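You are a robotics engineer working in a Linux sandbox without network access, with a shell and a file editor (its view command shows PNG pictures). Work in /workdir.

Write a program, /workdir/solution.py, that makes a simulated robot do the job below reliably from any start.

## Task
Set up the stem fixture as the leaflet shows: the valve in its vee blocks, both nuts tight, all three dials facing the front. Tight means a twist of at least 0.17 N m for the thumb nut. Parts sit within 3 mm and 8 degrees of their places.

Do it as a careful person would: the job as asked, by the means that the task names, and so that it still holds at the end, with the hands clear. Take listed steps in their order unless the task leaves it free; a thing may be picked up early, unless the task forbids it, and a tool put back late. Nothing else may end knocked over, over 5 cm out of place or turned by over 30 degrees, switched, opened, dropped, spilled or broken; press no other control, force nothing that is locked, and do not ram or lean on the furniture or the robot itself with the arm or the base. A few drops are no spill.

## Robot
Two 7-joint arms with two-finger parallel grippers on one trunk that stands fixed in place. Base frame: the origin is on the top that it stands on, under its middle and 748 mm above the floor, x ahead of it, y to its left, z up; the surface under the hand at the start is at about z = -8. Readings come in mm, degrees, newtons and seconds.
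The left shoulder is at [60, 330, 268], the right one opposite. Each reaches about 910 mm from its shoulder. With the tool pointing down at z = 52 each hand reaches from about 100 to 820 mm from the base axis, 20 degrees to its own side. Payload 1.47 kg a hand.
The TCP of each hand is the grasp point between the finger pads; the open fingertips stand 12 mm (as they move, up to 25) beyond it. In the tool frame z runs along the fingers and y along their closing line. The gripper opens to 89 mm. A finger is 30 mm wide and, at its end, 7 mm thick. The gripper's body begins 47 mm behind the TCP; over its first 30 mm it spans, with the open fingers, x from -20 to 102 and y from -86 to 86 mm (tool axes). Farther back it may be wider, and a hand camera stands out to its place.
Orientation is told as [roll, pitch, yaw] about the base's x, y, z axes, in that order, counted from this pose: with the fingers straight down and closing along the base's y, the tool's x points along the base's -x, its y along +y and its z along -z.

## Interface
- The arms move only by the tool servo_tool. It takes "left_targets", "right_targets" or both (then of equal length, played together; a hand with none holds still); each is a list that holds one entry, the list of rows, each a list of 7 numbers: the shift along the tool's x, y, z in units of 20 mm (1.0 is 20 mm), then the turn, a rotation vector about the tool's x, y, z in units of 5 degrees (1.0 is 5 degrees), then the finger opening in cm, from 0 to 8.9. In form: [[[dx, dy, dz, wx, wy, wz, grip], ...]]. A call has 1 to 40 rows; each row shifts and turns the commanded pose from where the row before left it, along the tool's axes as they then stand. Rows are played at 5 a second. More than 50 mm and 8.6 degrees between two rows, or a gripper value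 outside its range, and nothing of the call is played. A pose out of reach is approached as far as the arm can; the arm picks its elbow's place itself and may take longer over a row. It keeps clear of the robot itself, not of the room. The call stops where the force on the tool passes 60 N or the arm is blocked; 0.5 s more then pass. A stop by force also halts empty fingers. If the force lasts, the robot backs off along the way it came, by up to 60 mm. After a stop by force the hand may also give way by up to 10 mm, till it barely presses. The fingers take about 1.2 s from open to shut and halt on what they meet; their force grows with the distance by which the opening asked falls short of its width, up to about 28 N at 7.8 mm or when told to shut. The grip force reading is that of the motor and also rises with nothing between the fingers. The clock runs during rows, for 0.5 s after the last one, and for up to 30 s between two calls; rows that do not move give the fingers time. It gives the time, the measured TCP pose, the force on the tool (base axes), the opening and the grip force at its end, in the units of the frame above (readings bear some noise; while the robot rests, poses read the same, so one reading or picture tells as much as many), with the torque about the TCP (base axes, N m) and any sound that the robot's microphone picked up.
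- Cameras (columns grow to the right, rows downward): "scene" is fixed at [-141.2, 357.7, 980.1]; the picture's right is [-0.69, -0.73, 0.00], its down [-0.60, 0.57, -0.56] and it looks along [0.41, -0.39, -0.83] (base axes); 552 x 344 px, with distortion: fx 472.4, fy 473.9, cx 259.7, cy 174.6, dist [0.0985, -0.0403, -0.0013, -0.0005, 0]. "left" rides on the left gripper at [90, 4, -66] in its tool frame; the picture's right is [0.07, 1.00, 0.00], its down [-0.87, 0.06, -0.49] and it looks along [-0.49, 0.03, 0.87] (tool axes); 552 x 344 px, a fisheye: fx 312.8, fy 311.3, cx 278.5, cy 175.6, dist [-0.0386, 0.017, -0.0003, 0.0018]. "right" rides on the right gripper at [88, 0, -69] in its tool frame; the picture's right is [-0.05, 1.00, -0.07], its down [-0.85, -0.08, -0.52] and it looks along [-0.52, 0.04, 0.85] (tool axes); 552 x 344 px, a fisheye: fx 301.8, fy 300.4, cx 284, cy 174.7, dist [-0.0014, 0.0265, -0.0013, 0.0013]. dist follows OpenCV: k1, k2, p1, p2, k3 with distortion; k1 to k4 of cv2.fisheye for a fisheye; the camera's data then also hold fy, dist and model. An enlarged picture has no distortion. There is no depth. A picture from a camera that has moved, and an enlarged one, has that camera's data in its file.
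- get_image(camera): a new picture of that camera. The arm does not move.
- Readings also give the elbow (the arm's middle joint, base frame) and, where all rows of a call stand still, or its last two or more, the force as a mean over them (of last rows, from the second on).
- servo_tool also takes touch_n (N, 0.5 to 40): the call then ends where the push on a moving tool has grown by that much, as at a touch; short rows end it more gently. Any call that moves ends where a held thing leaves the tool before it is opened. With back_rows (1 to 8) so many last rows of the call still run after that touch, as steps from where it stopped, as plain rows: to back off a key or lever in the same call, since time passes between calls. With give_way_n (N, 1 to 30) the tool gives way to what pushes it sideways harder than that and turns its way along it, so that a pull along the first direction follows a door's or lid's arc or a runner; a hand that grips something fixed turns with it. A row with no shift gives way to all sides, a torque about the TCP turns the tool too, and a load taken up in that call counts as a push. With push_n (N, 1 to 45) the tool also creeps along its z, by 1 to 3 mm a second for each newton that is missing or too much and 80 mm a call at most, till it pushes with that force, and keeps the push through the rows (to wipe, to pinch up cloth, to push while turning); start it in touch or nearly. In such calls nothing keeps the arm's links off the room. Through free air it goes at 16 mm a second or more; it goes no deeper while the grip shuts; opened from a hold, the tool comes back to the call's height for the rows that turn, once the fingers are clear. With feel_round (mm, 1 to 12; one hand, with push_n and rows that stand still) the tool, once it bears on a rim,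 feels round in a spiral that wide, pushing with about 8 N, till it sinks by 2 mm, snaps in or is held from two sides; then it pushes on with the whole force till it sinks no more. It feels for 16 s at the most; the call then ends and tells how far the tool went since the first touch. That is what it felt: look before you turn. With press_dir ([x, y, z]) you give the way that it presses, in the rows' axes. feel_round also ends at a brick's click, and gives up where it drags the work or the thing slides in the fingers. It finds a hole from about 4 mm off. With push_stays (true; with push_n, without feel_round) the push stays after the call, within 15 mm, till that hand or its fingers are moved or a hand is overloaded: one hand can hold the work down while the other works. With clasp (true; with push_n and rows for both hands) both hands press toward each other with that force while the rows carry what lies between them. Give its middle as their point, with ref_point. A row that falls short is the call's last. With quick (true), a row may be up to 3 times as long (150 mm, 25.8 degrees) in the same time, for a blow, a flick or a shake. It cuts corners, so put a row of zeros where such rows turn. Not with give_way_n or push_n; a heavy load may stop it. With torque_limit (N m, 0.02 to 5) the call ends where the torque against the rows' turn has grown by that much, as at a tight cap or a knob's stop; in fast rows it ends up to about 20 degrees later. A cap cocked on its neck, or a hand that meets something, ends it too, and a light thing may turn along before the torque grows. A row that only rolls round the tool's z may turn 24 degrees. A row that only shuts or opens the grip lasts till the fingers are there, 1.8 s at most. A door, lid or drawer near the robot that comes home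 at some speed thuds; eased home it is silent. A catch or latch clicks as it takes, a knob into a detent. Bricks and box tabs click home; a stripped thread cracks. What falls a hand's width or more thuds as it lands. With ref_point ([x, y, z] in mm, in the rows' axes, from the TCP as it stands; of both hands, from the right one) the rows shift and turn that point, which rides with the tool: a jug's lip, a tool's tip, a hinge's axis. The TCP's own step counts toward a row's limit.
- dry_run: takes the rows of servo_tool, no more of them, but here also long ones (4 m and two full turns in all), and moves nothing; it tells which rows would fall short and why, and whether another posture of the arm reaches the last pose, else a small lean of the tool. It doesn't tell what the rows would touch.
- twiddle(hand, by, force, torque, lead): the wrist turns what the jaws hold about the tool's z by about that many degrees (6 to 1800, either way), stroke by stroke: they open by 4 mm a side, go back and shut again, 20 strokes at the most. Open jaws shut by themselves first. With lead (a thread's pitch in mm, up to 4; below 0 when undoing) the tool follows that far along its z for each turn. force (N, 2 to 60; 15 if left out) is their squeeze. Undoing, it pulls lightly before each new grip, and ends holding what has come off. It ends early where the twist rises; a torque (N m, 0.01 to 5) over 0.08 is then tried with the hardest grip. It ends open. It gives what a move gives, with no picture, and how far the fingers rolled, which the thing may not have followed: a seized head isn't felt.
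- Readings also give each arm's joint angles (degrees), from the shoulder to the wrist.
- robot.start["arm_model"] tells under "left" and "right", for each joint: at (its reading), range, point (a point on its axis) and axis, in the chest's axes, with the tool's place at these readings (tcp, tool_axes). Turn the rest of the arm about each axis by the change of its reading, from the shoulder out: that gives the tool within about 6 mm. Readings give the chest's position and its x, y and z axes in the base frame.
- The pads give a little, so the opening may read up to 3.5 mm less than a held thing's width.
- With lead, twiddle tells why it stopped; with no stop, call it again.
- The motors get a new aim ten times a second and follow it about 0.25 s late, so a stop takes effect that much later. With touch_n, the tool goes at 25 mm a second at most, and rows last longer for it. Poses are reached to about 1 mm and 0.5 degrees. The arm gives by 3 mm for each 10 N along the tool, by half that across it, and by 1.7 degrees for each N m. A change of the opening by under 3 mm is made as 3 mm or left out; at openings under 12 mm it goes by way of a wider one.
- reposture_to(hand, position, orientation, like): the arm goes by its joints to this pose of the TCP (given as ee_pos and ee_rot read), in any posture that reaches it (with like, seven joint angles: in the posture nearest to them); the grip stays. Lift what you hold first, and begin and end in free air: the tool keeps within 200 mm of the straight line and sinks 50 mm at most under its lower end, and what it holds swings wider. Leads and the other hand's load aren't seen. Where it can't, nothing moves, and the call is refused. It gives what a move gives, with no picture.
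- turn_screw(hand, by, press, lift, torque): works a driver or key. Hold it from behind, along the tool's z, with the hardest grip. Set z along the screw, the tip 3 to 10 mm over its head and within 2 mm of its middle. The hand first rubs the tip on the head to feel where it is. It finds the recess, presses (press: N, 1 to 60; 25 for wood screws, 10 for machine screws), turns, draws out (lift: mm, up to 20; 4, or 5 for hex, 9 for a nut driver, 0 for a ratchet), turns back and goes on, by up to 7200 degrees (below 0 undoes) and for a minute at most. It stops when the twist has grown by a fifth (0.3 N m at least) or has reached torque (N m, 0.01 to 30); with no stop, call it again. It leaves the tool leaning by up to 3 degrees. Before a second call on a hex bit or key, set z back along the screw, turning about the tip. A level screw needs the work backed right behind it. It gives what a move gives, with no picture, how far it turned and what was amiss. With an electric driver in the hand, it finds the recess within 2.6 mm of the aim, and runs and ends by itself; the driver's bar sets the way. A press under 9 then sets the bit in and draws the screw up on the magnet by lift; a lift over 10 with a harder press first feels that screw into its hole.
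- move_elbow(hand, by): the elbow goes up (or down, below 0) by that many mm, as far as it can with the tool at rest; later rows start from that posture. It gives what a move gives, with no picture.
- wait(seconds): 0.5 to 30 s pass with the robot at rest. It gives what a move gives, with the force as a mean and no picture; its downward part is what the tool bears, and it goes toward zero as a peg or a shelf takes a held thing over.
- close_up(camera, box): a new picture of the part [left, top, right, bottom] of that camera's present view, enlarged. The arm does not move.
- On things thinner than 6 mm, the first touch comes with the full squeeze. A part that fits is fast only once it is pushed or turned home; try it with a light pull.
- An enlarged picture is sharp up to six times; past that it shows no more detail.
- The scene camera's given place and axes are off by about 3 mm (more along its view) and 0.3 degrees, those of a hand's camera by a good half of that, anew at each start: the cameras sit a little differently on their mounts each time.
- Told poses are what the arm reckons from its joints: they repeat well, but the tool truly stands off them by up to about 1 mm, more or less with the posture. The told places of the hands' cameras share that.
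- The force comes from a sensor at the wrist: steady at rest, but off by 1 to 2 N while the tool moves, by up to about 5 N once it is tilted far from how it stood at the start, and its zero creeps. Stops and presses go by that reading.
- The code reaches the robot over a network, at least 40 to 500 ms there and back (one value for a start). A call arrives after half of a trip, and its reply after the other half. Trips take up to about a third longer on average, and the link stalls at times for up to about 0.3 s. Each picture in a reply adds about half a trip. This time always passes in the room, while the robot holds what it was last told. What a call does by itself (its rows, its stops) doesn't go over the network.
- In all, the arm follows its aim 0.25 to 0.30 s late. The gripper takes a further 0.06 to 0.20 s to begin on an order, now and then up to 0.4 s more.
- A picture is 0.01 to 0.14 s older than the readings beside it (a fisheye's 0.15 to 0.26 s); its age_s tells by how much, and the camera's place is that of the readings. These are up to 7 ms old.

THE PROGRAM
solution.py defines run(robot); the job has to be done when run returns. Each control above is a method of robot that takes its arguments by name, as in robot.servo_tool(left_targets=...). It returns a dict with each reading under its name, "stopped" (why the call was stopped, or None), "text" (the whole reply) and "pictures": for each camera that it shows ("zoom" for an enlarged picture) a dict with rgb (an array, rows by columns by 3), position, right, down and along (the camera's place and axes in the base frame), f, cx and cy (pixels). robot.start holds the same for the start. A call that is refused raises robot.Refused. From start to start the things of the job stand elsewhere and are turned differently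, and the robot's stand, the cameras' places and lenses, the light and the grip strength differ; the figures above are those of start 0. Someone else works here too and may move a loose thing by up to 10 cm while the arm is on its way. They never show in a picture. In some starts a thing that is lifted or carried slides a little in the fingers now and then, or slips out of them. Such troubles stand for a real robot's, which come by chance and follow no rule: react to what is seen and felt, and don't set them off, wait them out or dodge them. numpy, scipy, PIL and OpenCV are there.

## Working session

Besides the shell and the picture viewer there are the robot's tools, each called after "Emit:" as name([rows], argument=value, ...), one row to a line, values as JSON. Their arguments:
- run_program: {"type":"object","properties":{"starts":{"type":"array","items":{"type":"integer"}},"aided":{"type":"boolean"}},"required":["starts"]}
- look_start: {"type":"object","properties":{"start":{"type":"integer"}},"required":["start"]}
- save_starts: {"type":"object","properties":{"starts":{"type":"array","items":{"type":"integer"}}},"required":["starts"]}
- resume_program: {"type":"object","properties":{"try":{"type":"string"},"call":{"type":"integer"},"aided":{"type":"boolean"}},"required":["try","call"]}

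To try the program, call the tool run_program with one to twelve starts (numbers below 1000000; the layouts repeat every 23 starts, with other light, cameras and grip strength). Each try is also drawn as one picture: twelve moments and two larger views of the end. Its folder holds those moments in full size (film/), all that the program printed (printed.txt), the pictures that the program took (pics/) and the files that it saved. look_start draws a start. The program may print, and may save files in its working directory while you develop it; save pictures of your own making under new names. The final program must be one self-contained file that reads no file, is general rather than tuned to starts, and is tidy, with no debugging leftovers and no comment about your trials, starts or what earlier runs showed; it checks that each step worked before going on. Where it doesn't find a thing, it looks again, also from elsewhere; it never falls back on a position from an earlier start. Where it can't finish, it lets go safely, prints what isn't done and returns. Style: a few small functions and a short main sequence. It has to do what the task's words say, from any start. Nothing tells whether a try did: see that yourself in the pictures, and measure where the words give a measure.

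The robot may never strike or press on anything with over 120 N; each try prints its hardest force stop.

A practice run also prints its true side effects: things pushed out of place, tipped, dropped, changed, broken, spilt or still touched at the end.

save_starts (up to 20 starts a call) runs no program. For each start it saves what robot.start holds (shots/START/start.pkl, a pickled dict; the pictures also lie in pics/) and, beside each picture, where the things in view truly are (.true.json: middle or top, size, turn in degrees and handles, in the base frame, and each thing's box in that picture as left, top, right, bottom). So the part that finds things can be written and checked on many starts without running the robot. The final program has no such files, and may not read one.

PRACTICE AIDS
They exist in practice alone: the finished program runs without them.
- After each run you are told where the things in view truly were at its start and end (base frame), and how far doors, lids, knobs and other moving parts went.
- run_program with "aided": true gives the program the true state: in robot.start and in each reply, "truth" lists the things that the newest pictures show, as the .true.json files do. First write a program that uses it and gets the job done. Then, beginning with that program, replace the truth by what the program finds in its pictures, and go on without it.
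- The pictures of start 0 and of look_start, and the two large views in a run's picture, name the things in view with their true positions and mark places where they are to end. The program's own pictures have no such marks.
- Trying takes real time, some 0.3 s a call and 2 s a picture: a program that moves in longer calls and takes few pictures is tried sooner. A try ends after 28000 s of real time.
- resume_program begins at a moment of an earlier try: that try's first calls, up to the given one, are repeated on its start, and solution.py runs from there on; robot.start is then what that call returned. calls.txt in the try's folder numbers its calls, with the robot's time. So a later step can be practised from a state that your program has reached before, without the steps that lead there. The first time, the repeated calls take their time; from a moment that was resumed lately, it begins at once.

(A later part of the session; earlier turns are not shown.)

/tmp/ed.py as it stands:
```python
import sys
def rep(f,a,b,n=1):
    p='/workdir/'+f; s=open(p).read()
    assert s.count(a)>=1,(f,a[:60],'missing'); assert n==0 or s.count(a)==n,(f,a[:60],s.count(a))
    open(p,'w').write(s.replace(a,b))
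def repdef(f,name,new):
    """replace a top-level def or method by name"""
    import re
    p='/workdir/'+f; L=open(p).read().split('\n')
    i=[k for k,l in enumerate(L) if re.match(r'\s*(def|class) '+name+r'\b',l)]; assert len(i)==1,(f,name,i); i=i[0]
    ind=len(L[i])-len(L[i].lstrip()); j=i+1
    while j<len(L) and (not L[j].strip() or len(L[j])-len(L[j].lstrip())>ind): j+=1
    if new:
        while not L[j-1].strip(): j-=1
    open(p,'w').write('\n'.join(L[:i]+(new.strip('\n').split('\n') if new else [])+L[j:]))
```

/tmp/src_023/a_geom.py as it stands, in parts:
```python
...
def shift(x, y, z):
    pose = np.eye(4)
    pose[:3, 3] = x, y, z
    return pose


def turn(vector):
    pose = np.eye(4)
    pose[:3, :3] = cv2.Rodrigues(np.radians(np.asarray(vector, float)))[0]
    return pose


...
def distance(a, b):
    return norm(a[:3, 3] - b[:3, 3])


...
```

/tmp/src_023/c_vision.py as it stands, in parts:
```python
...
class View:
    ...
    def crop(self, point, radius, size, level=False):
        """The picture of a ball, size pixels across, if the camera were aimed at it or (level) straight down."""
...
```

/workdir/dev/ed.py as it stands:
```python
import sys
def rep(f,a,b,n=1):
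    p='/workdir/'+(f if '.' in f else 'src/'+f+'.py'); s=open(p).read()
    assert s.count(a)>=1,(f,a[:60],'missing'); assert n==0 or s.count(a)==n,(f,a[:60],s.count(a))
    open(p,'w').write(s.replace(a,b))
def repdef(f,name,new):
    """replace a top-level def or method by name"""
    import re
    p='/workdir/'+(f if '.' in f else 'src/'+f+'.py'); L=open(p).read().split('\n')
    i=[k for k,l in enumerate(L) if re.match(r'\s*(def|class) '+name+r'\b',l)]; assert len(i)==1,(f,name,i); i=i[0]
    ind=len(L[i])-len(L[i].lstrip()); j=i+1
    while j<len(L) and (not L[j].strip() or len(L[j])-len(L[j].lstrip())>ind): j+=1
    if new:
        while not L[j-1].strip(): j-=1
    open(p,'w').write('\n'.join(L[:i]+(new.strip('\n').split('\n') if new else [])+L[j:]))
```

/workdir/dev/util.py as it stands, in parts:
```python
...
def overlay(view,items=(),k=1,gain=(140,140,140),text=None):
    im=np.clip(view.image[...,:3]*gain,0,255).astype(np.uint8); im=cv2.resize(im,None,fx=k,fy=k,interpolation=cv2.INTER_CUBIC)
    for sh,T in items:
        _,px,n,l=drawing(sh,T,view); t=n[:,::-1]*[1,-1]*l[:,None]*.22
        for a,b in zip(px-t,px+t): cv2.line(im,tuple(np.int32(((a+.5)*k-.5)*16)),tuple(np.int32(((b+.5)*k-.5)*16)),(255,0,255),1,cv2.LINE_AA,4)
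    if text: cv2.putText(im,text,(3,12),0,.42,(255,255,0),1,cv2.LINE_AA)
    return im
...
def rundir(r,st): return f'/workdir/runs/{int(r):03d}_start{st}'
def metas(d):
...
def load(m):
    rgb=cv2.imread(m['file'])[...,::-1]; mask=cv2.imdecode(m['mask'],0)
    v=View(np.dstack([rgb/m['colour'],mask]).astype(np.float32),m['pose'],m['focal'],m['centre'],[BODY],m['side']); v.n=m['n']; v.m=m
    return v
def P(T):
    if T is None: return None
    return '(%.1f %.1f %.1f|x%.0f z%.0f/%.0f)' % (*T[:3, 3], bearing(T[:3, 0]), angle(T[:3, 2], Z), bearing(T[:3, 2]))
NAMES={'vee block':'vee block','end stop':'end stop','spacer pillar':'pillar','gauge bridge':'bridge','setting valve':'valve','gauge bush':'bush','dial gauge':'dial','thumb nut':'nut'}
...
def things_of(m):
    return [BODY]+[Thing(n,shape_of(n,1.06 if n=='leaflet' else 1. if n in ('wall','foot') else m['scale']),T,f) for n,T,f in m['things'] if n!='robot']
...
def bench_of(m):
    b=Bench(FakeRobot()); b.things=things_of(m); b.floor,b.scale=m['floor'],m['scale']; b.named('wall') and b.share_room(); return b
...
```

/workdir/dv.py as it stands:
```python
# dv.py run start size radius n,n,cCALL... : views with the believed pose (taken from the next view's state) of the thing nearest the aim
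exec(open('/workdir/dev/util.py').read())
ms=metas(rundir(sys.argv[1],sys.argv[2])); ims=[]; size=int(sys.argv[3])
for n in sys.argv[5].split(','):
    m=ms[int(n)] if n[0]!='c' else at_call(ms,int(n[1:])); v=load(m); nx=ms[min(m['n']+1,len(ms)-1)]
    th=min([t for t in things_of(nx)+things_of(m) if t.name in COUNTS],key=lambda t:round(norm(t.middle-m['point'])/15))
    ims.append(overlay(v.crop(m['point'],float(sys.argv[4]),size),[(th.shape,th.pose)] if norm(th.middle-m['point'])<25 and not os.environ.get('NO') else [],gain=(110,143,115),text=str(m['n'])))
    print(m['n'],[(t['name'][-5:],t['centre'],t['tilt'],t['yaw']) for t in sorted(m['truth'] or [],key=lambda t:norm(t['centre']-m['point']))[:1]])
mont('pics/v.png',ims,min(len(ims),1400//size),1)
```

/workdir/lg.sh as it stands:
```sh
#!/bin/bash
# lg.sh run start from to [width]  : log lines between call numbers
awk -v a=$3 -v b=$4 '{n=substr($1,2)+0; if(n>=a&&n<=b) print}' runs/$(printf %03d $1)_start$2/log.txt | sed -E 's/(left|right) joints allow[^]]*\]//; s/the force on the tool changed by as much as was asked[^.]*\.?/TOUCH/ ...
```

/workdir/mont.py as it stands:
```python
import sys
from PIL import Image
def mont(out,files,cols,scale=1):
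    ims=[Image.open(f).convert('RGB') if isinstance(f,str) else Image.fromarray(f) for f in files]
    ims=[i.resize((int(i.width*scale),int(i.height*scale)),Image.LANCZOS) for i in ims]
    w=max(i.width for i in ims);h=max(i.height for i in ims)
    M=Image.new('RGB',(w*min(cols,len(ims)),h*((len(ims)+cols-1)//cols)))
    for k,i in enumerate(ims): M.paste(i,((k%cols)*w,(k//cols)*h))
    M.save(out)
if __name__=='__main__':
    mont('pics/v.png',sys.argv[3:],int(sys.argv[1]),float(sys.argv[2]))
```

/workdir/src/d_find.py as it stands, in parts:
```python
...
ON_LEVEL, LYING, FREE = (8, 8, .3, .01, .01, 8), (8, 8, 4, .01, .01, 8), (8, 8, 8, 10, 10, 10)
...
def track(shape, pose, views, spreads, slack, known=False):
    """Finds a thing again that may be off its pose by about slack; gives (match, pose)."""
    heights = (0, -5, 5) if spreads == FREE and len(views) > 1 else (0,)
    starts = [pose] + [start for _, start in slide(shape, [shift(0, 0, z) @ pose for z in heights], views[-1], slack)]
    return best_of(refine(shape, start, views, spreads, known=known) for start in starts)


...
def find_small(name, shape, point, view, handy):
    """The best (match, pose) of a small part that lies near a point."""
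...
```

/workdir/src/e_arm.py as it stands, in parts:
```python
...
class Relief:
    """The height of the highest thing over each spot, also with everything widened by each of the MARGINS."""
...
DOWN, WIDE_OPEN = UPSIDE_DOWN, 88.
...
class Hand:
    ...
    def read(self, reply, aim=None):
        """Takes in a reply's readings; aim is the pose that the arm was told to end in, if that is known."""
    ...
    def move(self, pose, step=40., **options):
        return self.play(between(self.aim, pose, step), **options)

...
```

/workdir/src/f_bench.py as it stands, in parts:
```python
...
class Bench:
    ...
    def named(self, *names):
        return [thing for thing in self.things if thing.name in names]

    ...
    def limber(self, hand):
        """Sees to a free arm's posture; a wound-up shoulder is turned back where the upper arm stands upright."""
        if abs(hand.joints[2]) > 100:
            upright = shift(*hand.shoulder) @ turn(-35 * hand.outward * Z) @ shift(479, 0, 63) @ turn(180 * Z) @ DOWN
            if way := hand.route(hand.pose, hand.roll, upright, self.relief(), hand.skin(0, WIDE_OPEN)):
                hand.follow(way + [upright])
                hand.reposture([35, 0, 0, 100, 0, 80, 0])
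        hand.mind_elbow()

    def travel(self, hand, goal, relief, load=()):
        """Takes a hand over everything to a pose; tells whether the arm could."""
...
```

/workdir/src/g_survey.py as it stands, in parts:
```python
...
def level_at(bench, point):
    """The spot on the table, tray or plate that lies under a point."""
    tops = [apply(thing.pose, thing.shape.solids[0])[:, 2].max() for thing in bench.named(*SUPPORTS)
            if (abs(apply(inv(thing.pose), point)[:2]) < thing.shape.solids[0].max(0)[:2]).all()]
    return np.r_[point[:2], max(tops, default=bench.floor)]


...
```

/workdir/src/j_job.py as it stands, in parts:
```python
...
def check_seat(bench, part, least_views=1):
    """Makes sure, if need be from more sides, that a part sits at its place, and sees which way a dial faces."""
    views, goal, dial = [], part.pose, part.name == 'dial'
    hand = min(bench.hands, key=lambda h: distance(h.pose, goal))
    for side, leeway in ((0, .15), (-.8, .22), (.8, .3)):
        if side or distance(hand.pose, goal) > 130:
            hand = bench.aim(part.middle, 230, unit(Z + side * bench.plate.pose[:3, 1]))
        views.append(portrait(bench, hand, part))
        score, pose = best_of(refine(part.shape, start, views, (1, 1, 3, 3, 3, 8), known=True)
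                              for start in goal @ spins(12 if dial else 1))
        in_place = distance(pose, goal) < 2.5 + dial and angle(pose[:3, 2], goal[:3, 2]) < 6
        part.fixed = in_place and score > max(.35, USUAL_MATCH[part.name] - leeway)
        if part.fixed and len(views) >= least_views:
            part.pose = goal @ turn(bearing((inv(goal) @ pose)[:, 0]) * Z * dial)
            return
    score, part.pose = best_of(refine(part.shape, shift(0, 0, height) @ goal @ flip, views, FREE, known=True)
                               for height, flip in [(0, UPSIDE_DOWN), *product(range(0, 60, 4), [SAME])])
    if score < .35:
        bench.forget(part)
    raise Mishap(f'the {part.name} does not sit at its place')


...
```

```bash
cd /workdir && for s in 57 45 46 47 55 41 26; do echo == $s; grep -B2 "reposture_to.*like.: .35.0" runs/024_start$s/log.txt | grep " J " | sed -E 's/\{.*\}//; s/ F \[[^]]*\]//; s/ +/ /g' | cut -c1-150 | head -12; done
```

```text
== 57
[160 t279 c67] . l 15 [452.2 55.4 329.8] [ 0 0 145] w 88.8 J [ 113 35 -101 98 34 90 -26] 
[161 t282 c67] . l reposture_to [451.6 55.5 329.6] [ 0 0 145] w 88.8 J [ 45 0 -10 100 0 80 0] 
[251 t431 c72] . r 10 [452.5 -55.6 331. ] [ 0 0 -145] w 88.0 J [-79 0 114 100 0 80 0] 
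[252 t434 c72] . r reposture_to [452.6 -55.6 331. ] [ 0 0 -145] w 88.0 J [-79 0 114 100 0 80 0] 
[255 t436 c72] . r 3 [452.6 -55.6 331. ] [ 0 0 -145] w 88.0 J [-79 0 114 100 0 80 0] 
[256 t440 c72] . r reposture_to [452.6 -55.6 330.9] [ 0 0 -145] w 88.0 J [-79 0 114 100 0 80 0] 
[279 t484 c73] . r 13 [452.4 -55.8 330.7] [ 0 0 -145] w 88.0 J [-106 0 141 100 0 80 0] 
[280 t488 c73] . r reposture_to [452.7 -55.8 330.6] [ 0 0 -145] w 88.0 J [-106 0 141 100 0 80 0] 
[285 t504 c79] . r 15 [451.6 -55.1 331. ] [ 0 0 -145] w 88.0 J [-98 0 133 100 0 80 0] 
[286 t508 c79] . r reposture_to [451.5 -55.1 330.8] [ 0 0 -145] w 88.0 J [-98 0 133 100 0 80 0] 
[292 t520 c80] . r 16 [451.8 -56.3 331.8] [ 0 0 -145] w 88.0 J [-107 0 142 100 0 80 0] 
[293 t524 c80] . r reposture_to [452.1 -56.1 331. ] [ 0 0 -145] w 88.0 J [-107 0 142 100 0 80 0] 
== 45
[955 t1923 c236] . l 14 [452.8 55.8 330.7] [ 0 0 145] w 87.5 J [-98 0 132 100 0 80 0] 
[956 t1926 c236] . l reposture_to [452.7 55.4 330.5] [ 0 0 145] w 87.5 J [-98 0 132 100 0 80 0] 
[989 t1998 c250] . l 23 [452.6 55.5 331.6] [ 0 0 145] w 87.5 J [-96 0 131 100 0 80 0] 
[990 t2002 c250] . l reposture_to [452.7 55.8 331.5] [ 0 0 145] w 87.5 J [-96 0 131 100 0 80 0] 
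[995 t2013 c252] . l 16 [452.8 55.2 331.5] [ 0 0 145] w 87.5 J [-87 0 122 100 0 80 0] 
[996 t2017 c252] . l reposture_to [452.6 55. 331.4] [ 0 0 145] w 87.5 J [-87 0 122 100 0 80 0] 
[999 t2019 c252] . l 3 [452.6 55. 331.4] [ 0 0 145] w 87.5 J [-87 0 122 100 0 80 0] 
[1000 t2022 c252] . l reposture_to [452.6 55. 331.3] [ 0 0 145] w 87.5 J [-87 0 122 100 0 80 0] 
[1013 t2045 c253] . l 11 [451.6 55.2 331.5] [ 0 0 145] w 87.5 J [-88 1 123 100 0 80 0] 
[1014 t2048 c253] . l reposture_to [451.6 54.9 331.4] [ 0 0 145] w 87.5 J [-88 0 123 100 0 80 0] 
[1019 t2064 c259] . l 16 [452.2 55.3 332.1] [ 0 0 145] w 87.5 J [-84 0 119 100 0 80 0] 
[1020 t2067 c259] . l reposture_to [451.9 55.1 331.7] [ 0 0 145] w 87.5 J [-84 0 119 100 0 80 0] 
== 46
[327 t567 c64] . l 17 [451.1 56.5 330.7] [ 0 0 145] w 87.6 J [-88 1 124 101 0 80 0] 
[328 t570 c64] . l reposture_to [451.3 56.1 330.4] [ 0 0 145] w 87.6 J [-88 1 124 101 0 80 0] 
[331 t572 c65] . l 3 [452. 55.7 331.3] [ 0 0 145] w 87.6 J [-88 0 123 100 0 80 0] 
[332 t575 c65] . l reposture_to [451.8 55.6 331.1] [ 0 0 145] w 87.6 J [-88 0 123 100 0 80 0] 
[353 t610 c68] . l 11 [452.9 55. 331.1] [ 0 0 145] w 88.0 J [-76 0 111 100 0 80 0] 
[354 t613 c68] . l reposture_to [452.7 54.8 330.8] [ 0 0 145] w 88.0 J [-76 0 111 100 0 80 0] 
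[357 t615 c68] . l 3 [452.8 54.8 330.8] [ 0 0 145] w 88.0 J [-76 0 111 100 0 80 0] 
[358 t618 c68] . l reposture_to [452.8 54.8 330.8] [ 0 0 145] w 88.0 J [-76 0 111 100 0 80 0] 
[371 t645 c71] . l 14 [452.6 54.2 329.6] [ 0 0 145] w 87.6 J [-113 0 148 100 0 80 0] 
[372 t648 c71] . l reposture_to [452.4 54.4 329.7] [ 0 0 145] w 87.6 J [-113 0 148 100 0 80 0] 
[375 t650 c71] . l 3 [452.5 54.8 331.1] [ 0 0 145] w 87.6 J [-112 0 148 100 0 80 0] 
[376 t654 c71] . l reposture_to [452.5 54.8 331. ] [ 0 0 145] w 87.6 J [-112 0 148 100 0 80 0] 
== 47
[144 t212 c29] . r 13 [452.1 -55.9 330.7] [ 0 0 -145] w 87.6 J [-87 0 122 100 0 80 0] 
[145 t215 c29] . r reposture_to [451.8 -55.5 330.5] [ 0 0 -145] w 87.6 J [-87 0 122 100 0 80 0] 
[238 t354 c35] . r 23 [451.2 -54.5 330.3] [ 0 0 -145] w 87.6 J [-93 0 128 100 0 80 0] 
[239 t358 c35] . r reposture_to [451.3 -54.6 330.2] [ 0 0 -145] w 87.6 J [-93 0 128 100 0 80 0] 
[242 t359 c35] . r 3 [452.1 -54.8 331.4] [ 0 0 -145] w 87.6 J [-93 0 128 100 0 80 0] 
[243 t363 c35] . r reposture_to [452. -54.8 331.4] [ 0 0 -145] w 87.6 J [-93 0 128 100 0 80 0] 
[266 t411 c43] . r 12 [452.1 -55.7 331.1] [ 0 0 -145] w 87.6 J [-100 0 135 100 0 80 0] 
[267 t414 c43] . r reposture_to [451.8 -55.5 330.8] [ 0 0 -145] w 87.6 J [-100 0 135 100 0 80 0] 
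[295 t465 c45] . r 23 [452.2 -53.8 330.5] [ 0 0 -145] w 87.6 J [-92 0 127 100 0 80 0] 
[296 t469 c45] . r reposture_to [452.3 -54.3 330.3] [ 0 0 -145] w 87.6 J [-92 0 127 100 0 80 0] 
[299 t470 c45] . r 3 [452.4 -54.3 331.7] [ 0 0 -145] w 87.6 J [-92 0 127 100 0 80 0] 
[300 t474 c45] . r reposture_to [452.3 -54.3 331.7] [ 0 0 -145] w 87.6 J [-92 0 127 100 0 80 0] 
== 55
[93 t144 c10] . r 14 [452.1 -54.9 331.1] [ 0 0 -145] w 88.8 J [ 110 41 -104 97 40 94 -30] 
[94 t147 c10] . r reposture_to [452.6 -55.4 331.5] [ 0 0 -145] w 88.8 J [ 45 0 -10 100 0 80 0] 
== 41
[309 t633 c53] . r 11 [452.5 -53.8 331.5] [ 0 0 -144] w 87.7 J [-86 0 121 100 0 80 0] 
[310 t637 c53] . r reposture_to [452.2 -53.7 331.3] [ 0 0 -144] w 87.7 J [-86 0 121 100 0 80 0] 
[313 t639 c53] . r 3 [452.4 -55.2 331.3] [ 0 0 -145] w 87.7 J [-86 0 121 100 0 80 0] 
[314 t643 c53] . r reposture_to [452.4 -55.2 331.3] [ 0 0 -145] w 87.7 J [-86 0 121 100 0 80 0] 
[319 t653 c53] . r 14 [452.9 -55. 331. ] [ 0 0 -145] w 87.7 J [-82 0 116 100 0 80 0] 
[320 t657 c53] . r reposture_to [453. -54.7 331.1] [ 0 0 -145] w 87.7 J [-81 0 116 100 0 80 0] 
[326 t667 c55] . r 9 [452.3 -55. 331. ] [ 0 0 -145] w 87.7 J [-78 0 113 100 0 80 0] 
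[327 t670 c55] . r reposture_to [452.6 -55.3 331.4] [ 0 0 -145] w 87.7 J [-78 0 113 100 0 80 0] 
[330 t673 c55] . r 3 [452.5 -55.3 331.3] [ 0 0 -145] w 87.7 J [-78 0 113 100 0 80 0] 
[331 t676 c55] . r reposture_to [452.4 -55.2 331. ] [ 0 0 -145] w 87.7 J [-78 0 113 100 0 80 0] 
[352 t713 c56] . r 10 [452.3 -54.9 331.1] [ 0 0 -145] w 88.0 J [-66 1 102 100 -1 80 1] 
[353 t716 c56] . r reposture_to [452.3 -54.9 331. ] [ 0 0 -145] w 88.0 J [-69 0 105 100 -1 80 1] 
== 26
[725 t1520 c185] . r 16 [452.9 -55.2 330.5] [ 0 0 -145] w 88.1 J [-50 16 94 100 -15 82 12] 
[726 t1523 c185] . r reposture_to [452.6 -54.9 330.7] [ 0 0 -145] w 88.1 J [ 25 0 10 100 0 80 0] 
```

```bash
cd /workdir && cat build.py; cat > dev/x_unwind.py <<'E'
def run(robot):
    bench=Bench(robot); h=bench.hands[1]; l=bench.hands[0]
    for x in bench.hands: x.cramped=False
    rel=Relief(bench.things,150)
    bench.travel(l, shift(200,560,330)@turn(170*Z)@DOWN, rel)
    def at(r,z=63,a=35): return shift(*h.shoulder) @ turn(a * Z) @ shift(r, 0, z) @ turn(180 * Z) @ DOWN
    def rp(T,like):
        try: h.read(robot.reposture_to(hand='right',position=T[:3,3].tolist(),orientation=Rotation.from_matrix((T@DOWN)[:3,:3]).as_euler('xyz',degrees=True).tolist(),like=like))
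        except robot.Refused as e: print('refused',e)
        print('  ->',h.joints.round(),h.reply['t'])
    bench.travel(h,at(440),rel)
    for name,(r0,z0),(r1,z1) in (('A',(479,43),(479,63)),('B',(440,63),(440,63)),('C',(440,63),(479,63)),('D',(460,63),(500,63)),('E',(479,3),(479,63))):
        print(name); h.move(at(400,90)); rp(at(450),[-100,5,135,100,0,80,0]); h.move(at(r0,z0)); print('  at',h.joints.round(),h.reply['t']); rp(at(r1,z1),[35,0,0,100,0,80,0])
E
python3 build.py dev/x_unwind.py
```

```text
import glob,sys
src=''.join(open(f).read() for f in sorted(glob.glob('/workdir/src/*.py'))).rstrip()+'\n'
if len(sys.argv)>1:
    src+=open('/workdir/dev/debug.py').read().replace('#EXTRA',''.join(open(f).read() for f in sys.argv[1:] if f!='-'))
open('/workdir/solution.py','w').write(src); compile(src,'solution.py','exec'); print(src.count('\n'),'lines')
1967 lines
```

Emit:
run_program(starts=[0], aided=true)

```text
start 0: the program ran to its end; ended at 56 s after 24 calls; force stops 0; side effects: none; picture: runs/025_start0/film.png
truly, at the start (base frame, mm): vee block middle [266.0, 415.0, 8.0], turned -97.0 degrees; end stop middle [509.0, 274.0, 11.0], turned -79.0 degrees; spacer pillar middle [273.0, 158.0, 17.0], turned -9.0 degrees; vee block middle [318.0, 98.0, 8.0], turned -71.0 degrees; end stop middle [242.0, 42.0, 11.0], turned 67.0 degrees; spacer pillar middle [189.0, 171.0, 17.0], turned 163.0 degrees; gauge bridge middle [443.0, 99.0, -2.0], turned -74.0 degrees; setting valve middle [291.0, -403.0, 20.0], turned -91.0 degrees; gauge bush middle [484.0, -202.0, 1.0], turned -180.0 degrees; dial gauge middle [378.0, -207.0, 6.0], turned -146.0 degrees; gauge bush middle [306.0, -226.0, 1.0], turned -104.0 degrees; dial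 gauge middle [208.0, -81.0, 1.0], turned 148.0 degrees; gauge bush middle [251.0, -157.0, 1.0], turned -40.0 degrees; dial gauge middle [382.0, -496.0, 8.0], turned -177.0 degrees; thumb nut middle [223.0, 340.0, -1.0], turned -143.0 degrees; thumb nut middle [284.0, 237.0, -1.0], turned 113.0 degrees
truly, at the end (base frame, mm): vee block middle [266.0, 415.0, 8.0], turned -97.0 degrees; end stop middle [509.0, 274.0, 11.0], turned -79.0 degrees; spacer pillar middle [273.0, 158.0, 17.0], turned -9.0 degrees; vee block middle [318.0, 98.0, 8.0], turned -71.0 degrees; end stop middle [242.0, 42.0, 11.0], turned 67.0 degrees; spacer pillar middle [189.0, 171.0, 17.0], turned 163.0 degrees; gauge bridge middle [443.0, 99.0, -2.0], turned -74.0 degrees; setting valve middle [291.0, -403.0, 20.0], turned -91.0 degrees; gauge bush middle [484.0, -202.0, 1.0], turned -180.0 degrees; dial gauge middle [378.0, -207.0, 6.0], turned -146.0 degrees; gauge bush middle [306.0, -226.0, 1.0], turned -104.0 degrees; dial gauge middle [208.0, -81.0, 1.0], turned 148.0 degrees; gauge bush middle [251.0, -157.0, 1.0], turned -40.0 degrees; dial gauge middle [382.0, -496.0, 8.0], turned -177.0 degrees; thumb nut middle [223.0, 340.0, -1.0], turned -143.0 degrees; thumb nut middle [284.0, 237.0, -1.0], turned 113.0 degrees
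A
  -> [-92.   9. 132. 106.  -7.  80.   5.] 17.2
  at [-92.   0. 127. 103.  -0.  77.   0.] 18.4
  -> [-92.   0. 126. 100.  -0.  80.   0.] 21.8
B
  -> [-92.   9. 130. 106.  -6.  80.   6.] 24.2
  at [-92.  13. 132. 109. -10.  79.   8.] 25.1
  -> [ 33.  -8.   2. 108.   0.  79.  -0.] 28.7
C
  -> [-92.   9. 131. 106.  -7.  80.   6.] 33.2
  at [-91.  12. 132. 109. -10.  80.   8.] 34.1
  -> [ 21.   0.  14. 100.  -0.  80.   0.] 37.6
D
  -> [-91.   9. 130. 106.  -7.  80.   6.] 42.3
  at [-90.   6. 128. 104.  -5.  80.   4.] 43.2
  -> [34.  4.  1. 95. -0. 81.  0.] 46.6
E
  -> [-91.   9. 130. 106.  -7.  80.   6.] 51.4
  at [-90.  -1. 124. 109.   1.  71.  -0.] 52.6
  -> [-88.   0. 123. 100.  -0.  80.   0.] 56.0
cpu 1 wall 47 pics 0 MB 116
```

```bash
cd /workdir && cat > /tmp/e.py <<'E'
exec(open('/workdir/dev/ed.py').read())
rep('f_bench',"shift(479, 0, 63)","shift(440, 0, 63)")
rep('f_bench',"where the upper arm stands upright","where the upper arm is near upright")
rep('j_job',"in_place = distance(pose, goal) < 2.5 + dial and","in_place = norm((pose - goal)[:3, 3] * [.7, .7, 1]) < 2.5 + dial and")
E
python3 /tmp/e.py; ./lg.sh 24 57 549 640 190 | grep -Ev 'plan_move| err |move_elbow|free_spot|reposture|452\.' | grep -Ev 'refine seat 0.[012]|refine in_hand 0.[012]' | head -90
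```

```text
[549] pic 95 left [475.2 -29.6 83.1] 38 f 1187
[549] refine seat 0.62 shift [-0.4 1. 1.1] turn [-0.3 -0.2 2.1]
[549] check_seat [nut(475.2 -29.6 83.1|x-4 z0/-177)] -> None
[549] STEP 9 nut 105.0
[552] . l 5 [453.2 46.9 273.3] [0 -1 4] F [-0.2 -0.1 -0.4] w 88.5 
[553] . l 5 [413.5 132.6 383.9] [0 -1 30] F [-0.8 -0.2 -0.1] w 88.5 
[554] . l 5 [359.5 203.3 496.5] [0 0 55] F [-0.3 0.3 -0.6] w 88.5 
[555] . l 5 [295.9 261.1 607.9] [0 0 80] F [-0.6 0.2 -0.3] w 88.5 
[556] . l 2 [281.5 269.5 608.3] [0 0 85] F [-0.5 0.3 -0.2] w 88.5 
[560] . r 23 [221.5 -45.8 79.6] [0 15 -121] F [-0.2 -1.2 1. ] w 88.0 
[562] pic 96 right [221.4 -45.7 3.9] 38 f 1194
[562] track [(221.4 -45.7 3.9|x-1 z0/-46) [v96] [8 8 0.30 0.01 0.01 8] 10 False] -> [0.34 (220.0 -48.3 3.9|x-1 z0/-9)]
[562] small nut True [0.34 (219.9 -48.4 3.9|x-1 z0/-100)]
[562] small nut False [0.52 (218.7 -50.2 10.7|x61 z46/62)]
[562] confirm [nut(219.3 -49.4 10.5|x62 z40/63) [v96]] -> None
[562] MISHAP the nut has moved
[564] . r 15 [231.1 -56.5 149.5] [0 1 -40] F [0.1 -0.4 0.3] w 88.0 
[566] pic 97 right [219.3 -49.4 10.5] 38 f 1518
[568] . r 30 [208.1 -41.3 150.2] [0 1 140] F [0.4 -0.5 0.6] w 88.0 
[570] pic 98 right [219.3 -49.4 10.5] 38 f 1518
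[570] track [(219.3 -49.4 10.5|x-4 z40/63) [v97 v98] [8 8 8 10 10 10] 10 False] -> [0.25 (218.8 -48.5 4.2|x-3 z35/65)]
[570] small nut True [0.33 (218.7 -46.4 3.9|x-0 z0/166)]
[570] small nut True [0.48 (220.4 -48.6 4.0|x-2 z0/160)]
[570] small nut False [0.63 (218.3 -47.1 10.2|x-38 z37/-39)]
[570] confirm [nut(218.2 -46.8 8.8|x-38 z35/-40) [v97 v98]] -> None
[574] . r 5 [222.4 -51.1 79.9] [-1 -13 141] F [0.5 -1.2 0. ] w 88.0 
[576] pic 99 right [218.2 -46.8 8.8] 38 f 1106
[576] track [(218.2 -46.8 8.8|x-38 z35/-40) [v97 v98 v99] [8 8 8 10 10 10] 10 False] -> [0.34 (218.1 -47.0 9.4|x-39 z36/-37)]
[576] small nut True [0.48 (220.4 -48.6 4.0|x-2 z0/160)]
[576] small nut False [0.63 (218.3 -47.1 10.1|x-25 z37/-38)]
[576] small nut True [0.48 (219.9 -48.6 4.0|x-0 z0/165)]
[576] small nut False [0.41 (224.2 -51.6 12.8|x-45 z38/-41)]
[576] MISHAP the nut is not where it was
[578] . r 11 [159.9 -48.1 334.4] [0 20 -180] F [-0.3 -0.6 0.9] w 88.0 
[581] pic 100 right [218.2 -46.8 -3.2] 240 f 433
[582] pic 101 right [220.5 -47. 14.8] 72 f 1518
[582] small nut True [0.74 (221.5 -47.4 3.9|x-1 z0/163)]
[582] note_small [v101 [220.5 -47. 14.8] 0.50] -> 0.66
[586] . r 12 [220.7 -48.6 79.3] [0 15 -121] F [-0.4 -1.1 0.9] w 88.0 
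[588] pic 102 right [221.5 -47.4 3.9] 38 f 1194
[588] track [(221.5 -47.4 3.9|x-1 z0/163) [v102] [8 8 0.30 0.01 0.01 8] 10 False] -> [0.37 (219.8 -47.8 3.9|x-2 z0/-178)]
[588] small nut True [0.36 (219.5 -48.5 3.9|x-1 z0/-89)]
[588] small nut False [0.53 (218.3 -50.4 10.2|x61 z44/61)]
[588] confirm [nut(218.3 -50.4 10.2|x61 z44/61) [v102]] -> None
[588] MISHAP the nut has moved
[590] . r 15 [230.4 -57. 149. ] [0 1 -40] F [0.2 -0.3 0.2] w 88.0 
[592] pic 103 right [218.3 -50.4 10.2] 38 f 1518
[594] . r 30 [206.2 -43.6 149. ] [-1 1 140] F [0. -0.5 0.7] w 88.0 
[596] pic 104 right [218.3 -50.4 10.2] 38 f 1518
[596] track [(218.3 -50.4 10.2|x-6 z44/61) [v103 v104] [8 8 8 10 10 10] 10 False] -> [0.24 (218.7 -48.4 4.5|x-2 z35/65)]
[596] small nut True [0.32 (218.6 -46.5 3.9|x-0 z0/128)]
[596] small nut True [0.49 (220.1 -48.5 4.0|x0 z0/-52)]
[596] small nut False [0.62 (218.2 -46.8 10.1|x-37 z37/-42)]
[596] confirm [nut(218.1 -46.6 9.2|x-37 z36/-43) [v103 v104]] -> None cpu 1.0
[600] . r 5 [221.6 -51. 81. ] [-3 -14 142] F [0. -0.4 0.4] w 88.0 
[602] pic 105 right [218.1 -46.6 9.2] 38 f 1100
[602] track [(218.1 -46.6 9.2|x-37 z36/-43) [v103 v104 v105] [8 8 8 10 10 10] 10 False] -> [0.36 (218.1 -46.7 9.2|x-38 z36/-42)]
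[602] small nut True [0.49 (220.1 -48.5 4.0|x0 z0/-49)]
[602] small nut False [0.63 (218.2 -46.8 10.1|x-37 z37/-42)]
[602] small nut True [0.50 (220.0 -48.4 4.0|x-0 z0/-153)]
[602] small nut False [0.39 (223.9 -51.1 12.1|x-45 z39/-43)]
[602] confirm [nut(218.1 -46.7 9.2|x-38 z36/-42) [v103 v104 v105]] -> None cpu 1.2
[603] . r 1 [221.8 -51. 80.9] [-3 -14 142] F [0.1 -0.8 0.2] w 32.5 
[604] . r 1 [221.2 -52.4 75.8] [-2 -13 142] F [0.3 -0.4 0.6] w 32.5 
[605] . r 12 {'touch_n': 4} [222.4 -51. 30.6] [-2 -13 142] F [0.4 -0.9 0.7] w 32.5 
[606] . r 1 [222.2 -51.3 30.4] [-2 -13 142] F [0.3 -0.9 1. ] w 23.5 
[607] . r 3 [223.2 -51.8 50.7] [-2 -13 142] F [-0.1 -0.7 -0.1] w 23.5 
[609] . r 19 [675.3 -46. 134.9] [0 23 -154] F [0.2 -1. 0.5] w 23.5 
[611] pic 106 right [682.1 -42.8 106.2] 70 f 454
[611] refine in_hand 0.36 shift [2.2 0.5 0.4] turn [-1.2 2.6 -0. ]
[611] refine in_hand 0.31 shift [-0.1 -0.6 2.1] turn [-0.9 2. -0. ]
[611] refine in_hand 0.30 shift [0.6 -0.2 -1.6] turn [2.5 -4.9 0. ]
[611] in_hand [[1.96 nut(683.3 -42.5 111.1|x26 z17/27) right 23.34 (222.4 -51.2 30.7|x-38 z166/132) (675.6 -46.7 111.3|x26 z157/26)] v106 (-1.1 -0.2 22.0|x-0 z157/-0)] -> [(-1.0 0.5 25.6|x-0
[611] drift [0.3 -0.6 -0.1] -0.02
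[612] . r 3 [669. -49.1 135.8] [0 40 -154] F [-0.6 -1.7 1.4] w 23.5 
[613] . r 12 {'touch_n': 3.5} [669.8 -49.7 123.6] [0 40 -154] F [-0.9 -1.5 2.1] w 23.5 @8 TOUCH
[614] . r 24 {'push_n': 7, 'press_dir': [-0.64, 0.0, 0.77]} [669.4 -49.5 123.3] [0 40 -154] F [-1. -2.2 5.2] w 23.5 
[615] . r 24 {'push_n': 7, 'press_dir': [-0.64, 0.0, 0.77]} [669.4 -49.7 123.4] [0 40 -154] F [-1. -1.6 5.7] w 23.5 
[616] . r 3 {'push_n': 10, 'feel_round': 3, 'press_dir': [-0.64, 0.01, 0.77]} [667.8 -63.9 114.2] [0 39 -155] F [-2.3 -2.3 1.7] w 22.8 the right tool went since the first touch: [-1.5, -14.4
[617] . r 24 {'push_n': 7, 'press_dir': [-0.63, 0.01, 0.77]} [667.1 -65. 109.9] [0 40 -154] F [-2. -4.4 1.8] w 23.2 
[617] work_home [[1.96 nut(683.3 -42.5 111.1|x26 z17/27) right 23.34 (222.4 -51.2 30.7|x-38 z166/132) (675.6 -46.7 111.3|x26 z157/26)] (-1.0 0.5 25.6|x-0 z140/-0) (668.6 -50.3 110.6|x26 z140
[618] . r 1 [667.8 -63.8 110.6] [0 40 -154] F [-1.1 -1.6 1.6] w 32.5 
[619] . r 5 [667.8 -64. 166.1] [0 40 -154] F [-1.1 -1.5 1.6] w 32.5 
[620] . r 1 [668. -64.5 166.1] [0 40 -154] F [-1.2 -1.6 1.5] w 88.5 
[622] pic 107 right [682.4 -43.3 90.3] 38 f 1202
[624] . r 13 [630.9 -99. 218.9] [-30 -4 136] F [-0.9 -1.8 1. ] w 88.5 
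[626] pic 108 right [682.4 -43.3 90.3] 38 f 1586
[628] . r 16 [633. -25.1 229.2] [19 6 -136] F [-0.7 -0.4 0.9] w 88.5 
[630] pic 109 right [682.4 -43.3 90.3] 38 f 1586
[630] MISHAP the nut does not sit at its place
```

```bash
cd /workdir && NO=1 python3 dv.py 24 57 280 30 96,97,98,99,101,102,106,107,108,109 | cut -c1-100
```

```text
96 [('b nut', [219.0, -47.0, 4.0], 0, 7.0)]
97 [('b nut', [219.0, -47.0, 4.0], 0, 7.0)]
98 [('b nut', [219.0, -47.0, 4.0], 0, 7.0)]
99 [('b nut', [219.0, -47.0, 4.0], 0, 7.0)]
101 [('b nut', [219.0, -47.0, 4.0], 0, 7.0)]
102 [('b nut', [219.0, -47.0, 4.0], 0, 7.0)]
106 [('b nut', [685.0, -40.0, 111.0], 36, 76.0)]
107 [('illar', [682.0, -43.0, 40.0], 0, 141.0)]
108 [('illar', [682.0, -43.0, 40.0], 0, 141.0)]
109 [('illar', [682.0, -43.0, 40.0], 0, 141.0)]
```

View /workdir/pics/v.png

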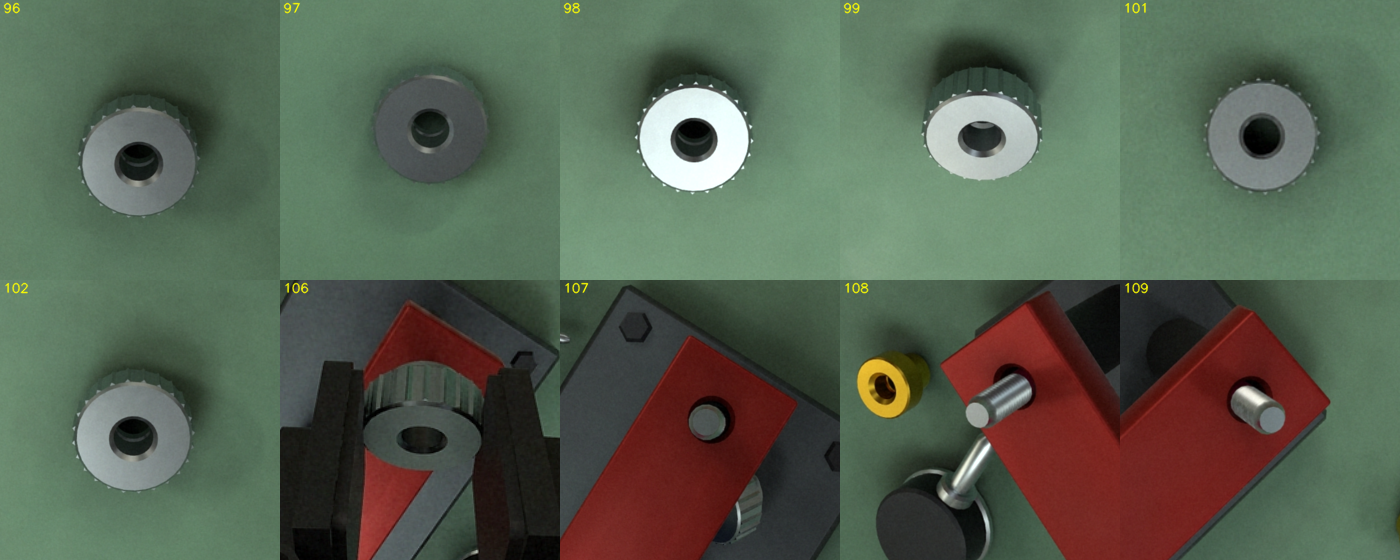

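```bash
cd /workdir && cat > /tmp/t.py <<'E'
exec(open('/workdir/dev/util.py').read())
ms=metas(rundir(24,57)); ims=[]
b=bench_of(ms[96]); part=min(b.named('nut'),key=lambda t:norm(t.middle-ms[96]['point'])); print(b.scale)
for n in (96,97,98,99):
    v=load(ms[n]); s,p=track(part.shape,part.pose,[v],ON_LEVEL,10); print(n,s,P(p))
    ims.append(overlay(v.crop(p[:3,3],19,350),[(part.shape,p)],gain=(110,143,115),text=str(n)))
for n in (96,97,98,99):
    v=load(ms[n]); s,p=find_small('nut',part.shape,level_at(b,part.middle),v,False); print(n,s,P(p))
    ims.append(overlay(v.crop(part.middle,19,350),[(part.shape,p)] if s else [],gain=(110,143,115),text=str(n)))
mont('pics/v.png',ims,4,1)
E
python3 /tmp/t.py
```

```text
0.989
96 0.34226211197724843 (220.0 -48.3 3.9|x-1 z0/-9)
97 0.32330629270962846 (218.7 -46.4 3.9|x-1 z0/157)
98 0.48777250444578335 (220.4 -48.6 4.0|x-2 z0/170)
99 0.47894991391246816 (219.9 -48.6 4.0|x-1 z0/-175)
96 0.523785033182578 (218.7 -50.2 10.7|x61 z46/62)
97 0.2709363844442438 (220.1 -46.9 14.5|x146 z46/142)
98 0.6256797083448964 (218.4 -47.1 10.2|x-50 z37/-39)
99 0.4073084709046447 (224.2 -51.6 12.8|x-45 z38/-42)
```

View /workdir/pics/v.png

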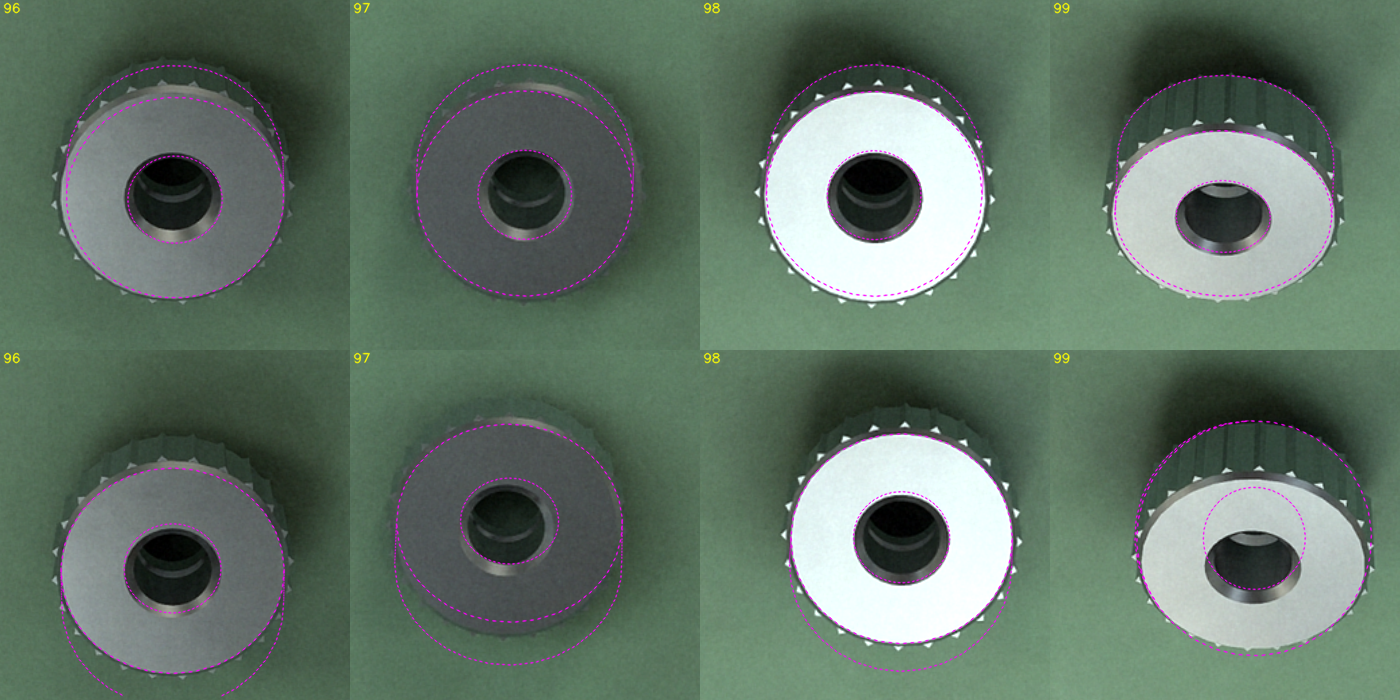

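```bash
cd /workdir && sed -n 95,199p src/a_geom.py; cat > dev/collect.py <<'E'
exec(open('/workdir/dev/util.py').read())
out=[]
for d in sorted(glob.glob('runs/02[134]_start*')):
    ms=metas(d)
    for m in ms:
        if 'last_look' not in m['caller'] or not m['truth']: continue
        t=min(m['truth'],key=lambda t:norm(np.array(t['centre'])-m['point']))
        if t['name'] not in NAMES or norm(np.array(t['centre'])-m['point'])>8 or t['tilt']>1: continue
        name=NAMES[t['name']]
        if name in ('dial','bridge','valve'): continue
        th=min([x for x in things_of(m) if x.name==name],key=lambda x:norm(x.middle-m['point']))
        if abs(th.pose[2,2])<.9999: continue
        v=load(m); s,p=track(th.shape,th.pose,[v],ON_LEVEL,10)
        c=v.crop(p[:3,3],th.shape.radius*1.2+10,400); c.screens=[]
        out.append((name,d[5:],m['n'],m['scale'],p,s,dict(image=c.image.astype(np.float16),pose=c.pose,focal=c.focal,centre=c.centre),t['centre']))
pickle.dump(out,open('/tmp/close.pkl','wb')); print(len(out))
E
python3 dev/collect.py
```

```text
    corners = hull.points[hull.simplices]
    areas = norm(np.cross(corners[:, 1] - corners[:, 0], corners[:, 2] - corners[:, 0]), axis=1) / 2
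    random = np.random.default_rng(0)
    faces = random.choice(len(areas), int(5 * hull.area / pitch ** 2) + 1, p=areas / areas.sum())
    points = np.einsum('nk,nkd->nd', random.dirichlet([1, 1, 1], len(faces)), corners[faces])
    kept = np.unique(np.round(points / pitch), axis=0, return_index=True)[1]
    return np.c_[points, hull.equations[faces, :3]][kept]


def edge_samples(a, b, normals, pitch):
    """Rows of (point, tangent, the normals of both faces) along the edge from a to b."""
    count = int(np.ceil(norm(b - a) / pitch))
    return [[a + (b - a) * (k + .5) / count, (b - a) / count, *normals] for k in range(count)]


def hull_edges(hull, pitch):
    samples = []
    for face, others in enumerate(hull.neighbors):
        for corner, other in enumerate(others):
            normals = hull.equations[[face, other], :3]
            if face < other and normals[0] @ normals[1] < .9999:
                samples += edge_samples(*hull.points[np.delete(hull.simplices[face], corner)], normals, pitch)
    return np.array(samples)


def loop_edges(loop, pitch):
    normal = unit(np.cross(loop[1] - loop[0], loop[2] - loop[1]))
    sides = zip(loop, np.roll(loop, -1, 0))
    return np.array([row for a, b in sides for row in edge_samples(a, b, [normal, normal], pitch)])


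class Shape:
    """Convex solids, each of one tone, with marks (rims of holes, labels) as loops on their faces."""

    def __init__(self, solids, marks=(), scale=1.):
        self.tones = [tone for tone, _ in solids]
        self.solids = [corners * scale for _, corners in solids]
        self.corners = np.vstack(self.solids)
        self.middle = (self.corners.min(0) + self.corners.max(0)) / 2
        self.radius = norm(self.corners - self.middle, axis=1).max()
        self.hulls = [ConvexHull(corners) for corners in self.solids]
        self.planes = [np.unique(hull.equations.round(5), axis=0) for hull in self.hulls]
        self.marks = [loop * scale for loop in marks]

    def outside(self, points, but=None):
        """How far points lie outside the solids (a lower bound)."""
        gaps = [(points @ p[:, :3].T + p[:, 3]).max(1) for k, p in enumerate(self.planes) if k != but]
        return np.min(gaps, 0) if gaps else np.ones(len(points))

    @cached_property
    def edges(self):
        rows = [hull_edges(hull, self.radius / 18) for hull in self.hulls]
        rows = np.vstack([r[self.outside(r[:, 0], but=k) > .05] for k, r in enumerate(rows)])
        creased = angle(rows[:, 2], rows[:, 3]) > 35
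        rows = np.vstack([rows] + [loop_edges(loop, self.radius / 18) for loop in self.marks])
        return *rows.transpose(1, 0, 2).copy(), np.r_[creased, np.ones(len(rows) - len(creased), bool)]

    @cached_property
    def patches(self):
        """A few rows of (point, normal, number of the solid) on the outer surface."""
        pitch = np.sqrt(sum(hull.area for hull in self.hulls) / 160)
        rows = [surface_samples(hull, pitch) for hull in self.hulls]
        return np.vstack([np.insert(r, 6, k, 1)[self.outside(r[:, :3], but=k) > .05] for k, r in enumerate(rows)])

    @cached_property
    def skin(self):
        """Points all over the surface, closer together on the small solids."""
        pitches = [np.clip(np.sqrt(hull.area) / 16, 3, 9) for hull in self.hulls]
        return np.vstack([self.corners] + [surface_samples(h, p)[:, :3] for h, p in zip(self.hulls, pitches)])

    def hides(self, points, eye):
        hidden = np.zeros(len(points), bool)
        for planes in self.planes:
            near = points @ planes[:, :3].T + planes[:, 3] + .2
            far = planes[:, :3] @ eye + planes[:, 3] + .2
            cut = near / (near - far + 1e-9)
            hidden |= np.where(near > far, cut, 0).max(1, initial=0) < np.where(near > far, 1, cut).min(1, initial=1)
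        return hidden

    def outline(self, eye):
        """Points and tangents of the edges that an eye sees."""
        points, tangents, left, right, creased = self.edges
        front = [np.einsum('nd,nd->n', eye - points, normals) > 0 for normals in (left, right)]
        drawn = np.flatnonzero((front[0] != front[1]) | (creased & front[0]))
        drawn = drawn[~self.hides(points[drawn], eye)]
        return points[drawn], tangents[drawn]


@dataclass(eq=False)
class Thing:
    name: str
    shape: Shape
    pose: np.ndarray
    fixed: bool = False

    @property
    def middle(self):
        return apply(self.pose, self.shape.middle)


def hidden(thing, points, eye):
    back = inv(thing.pose)
    return thing.shape.hides(apply(back, points), apply(back, eye))


365
```

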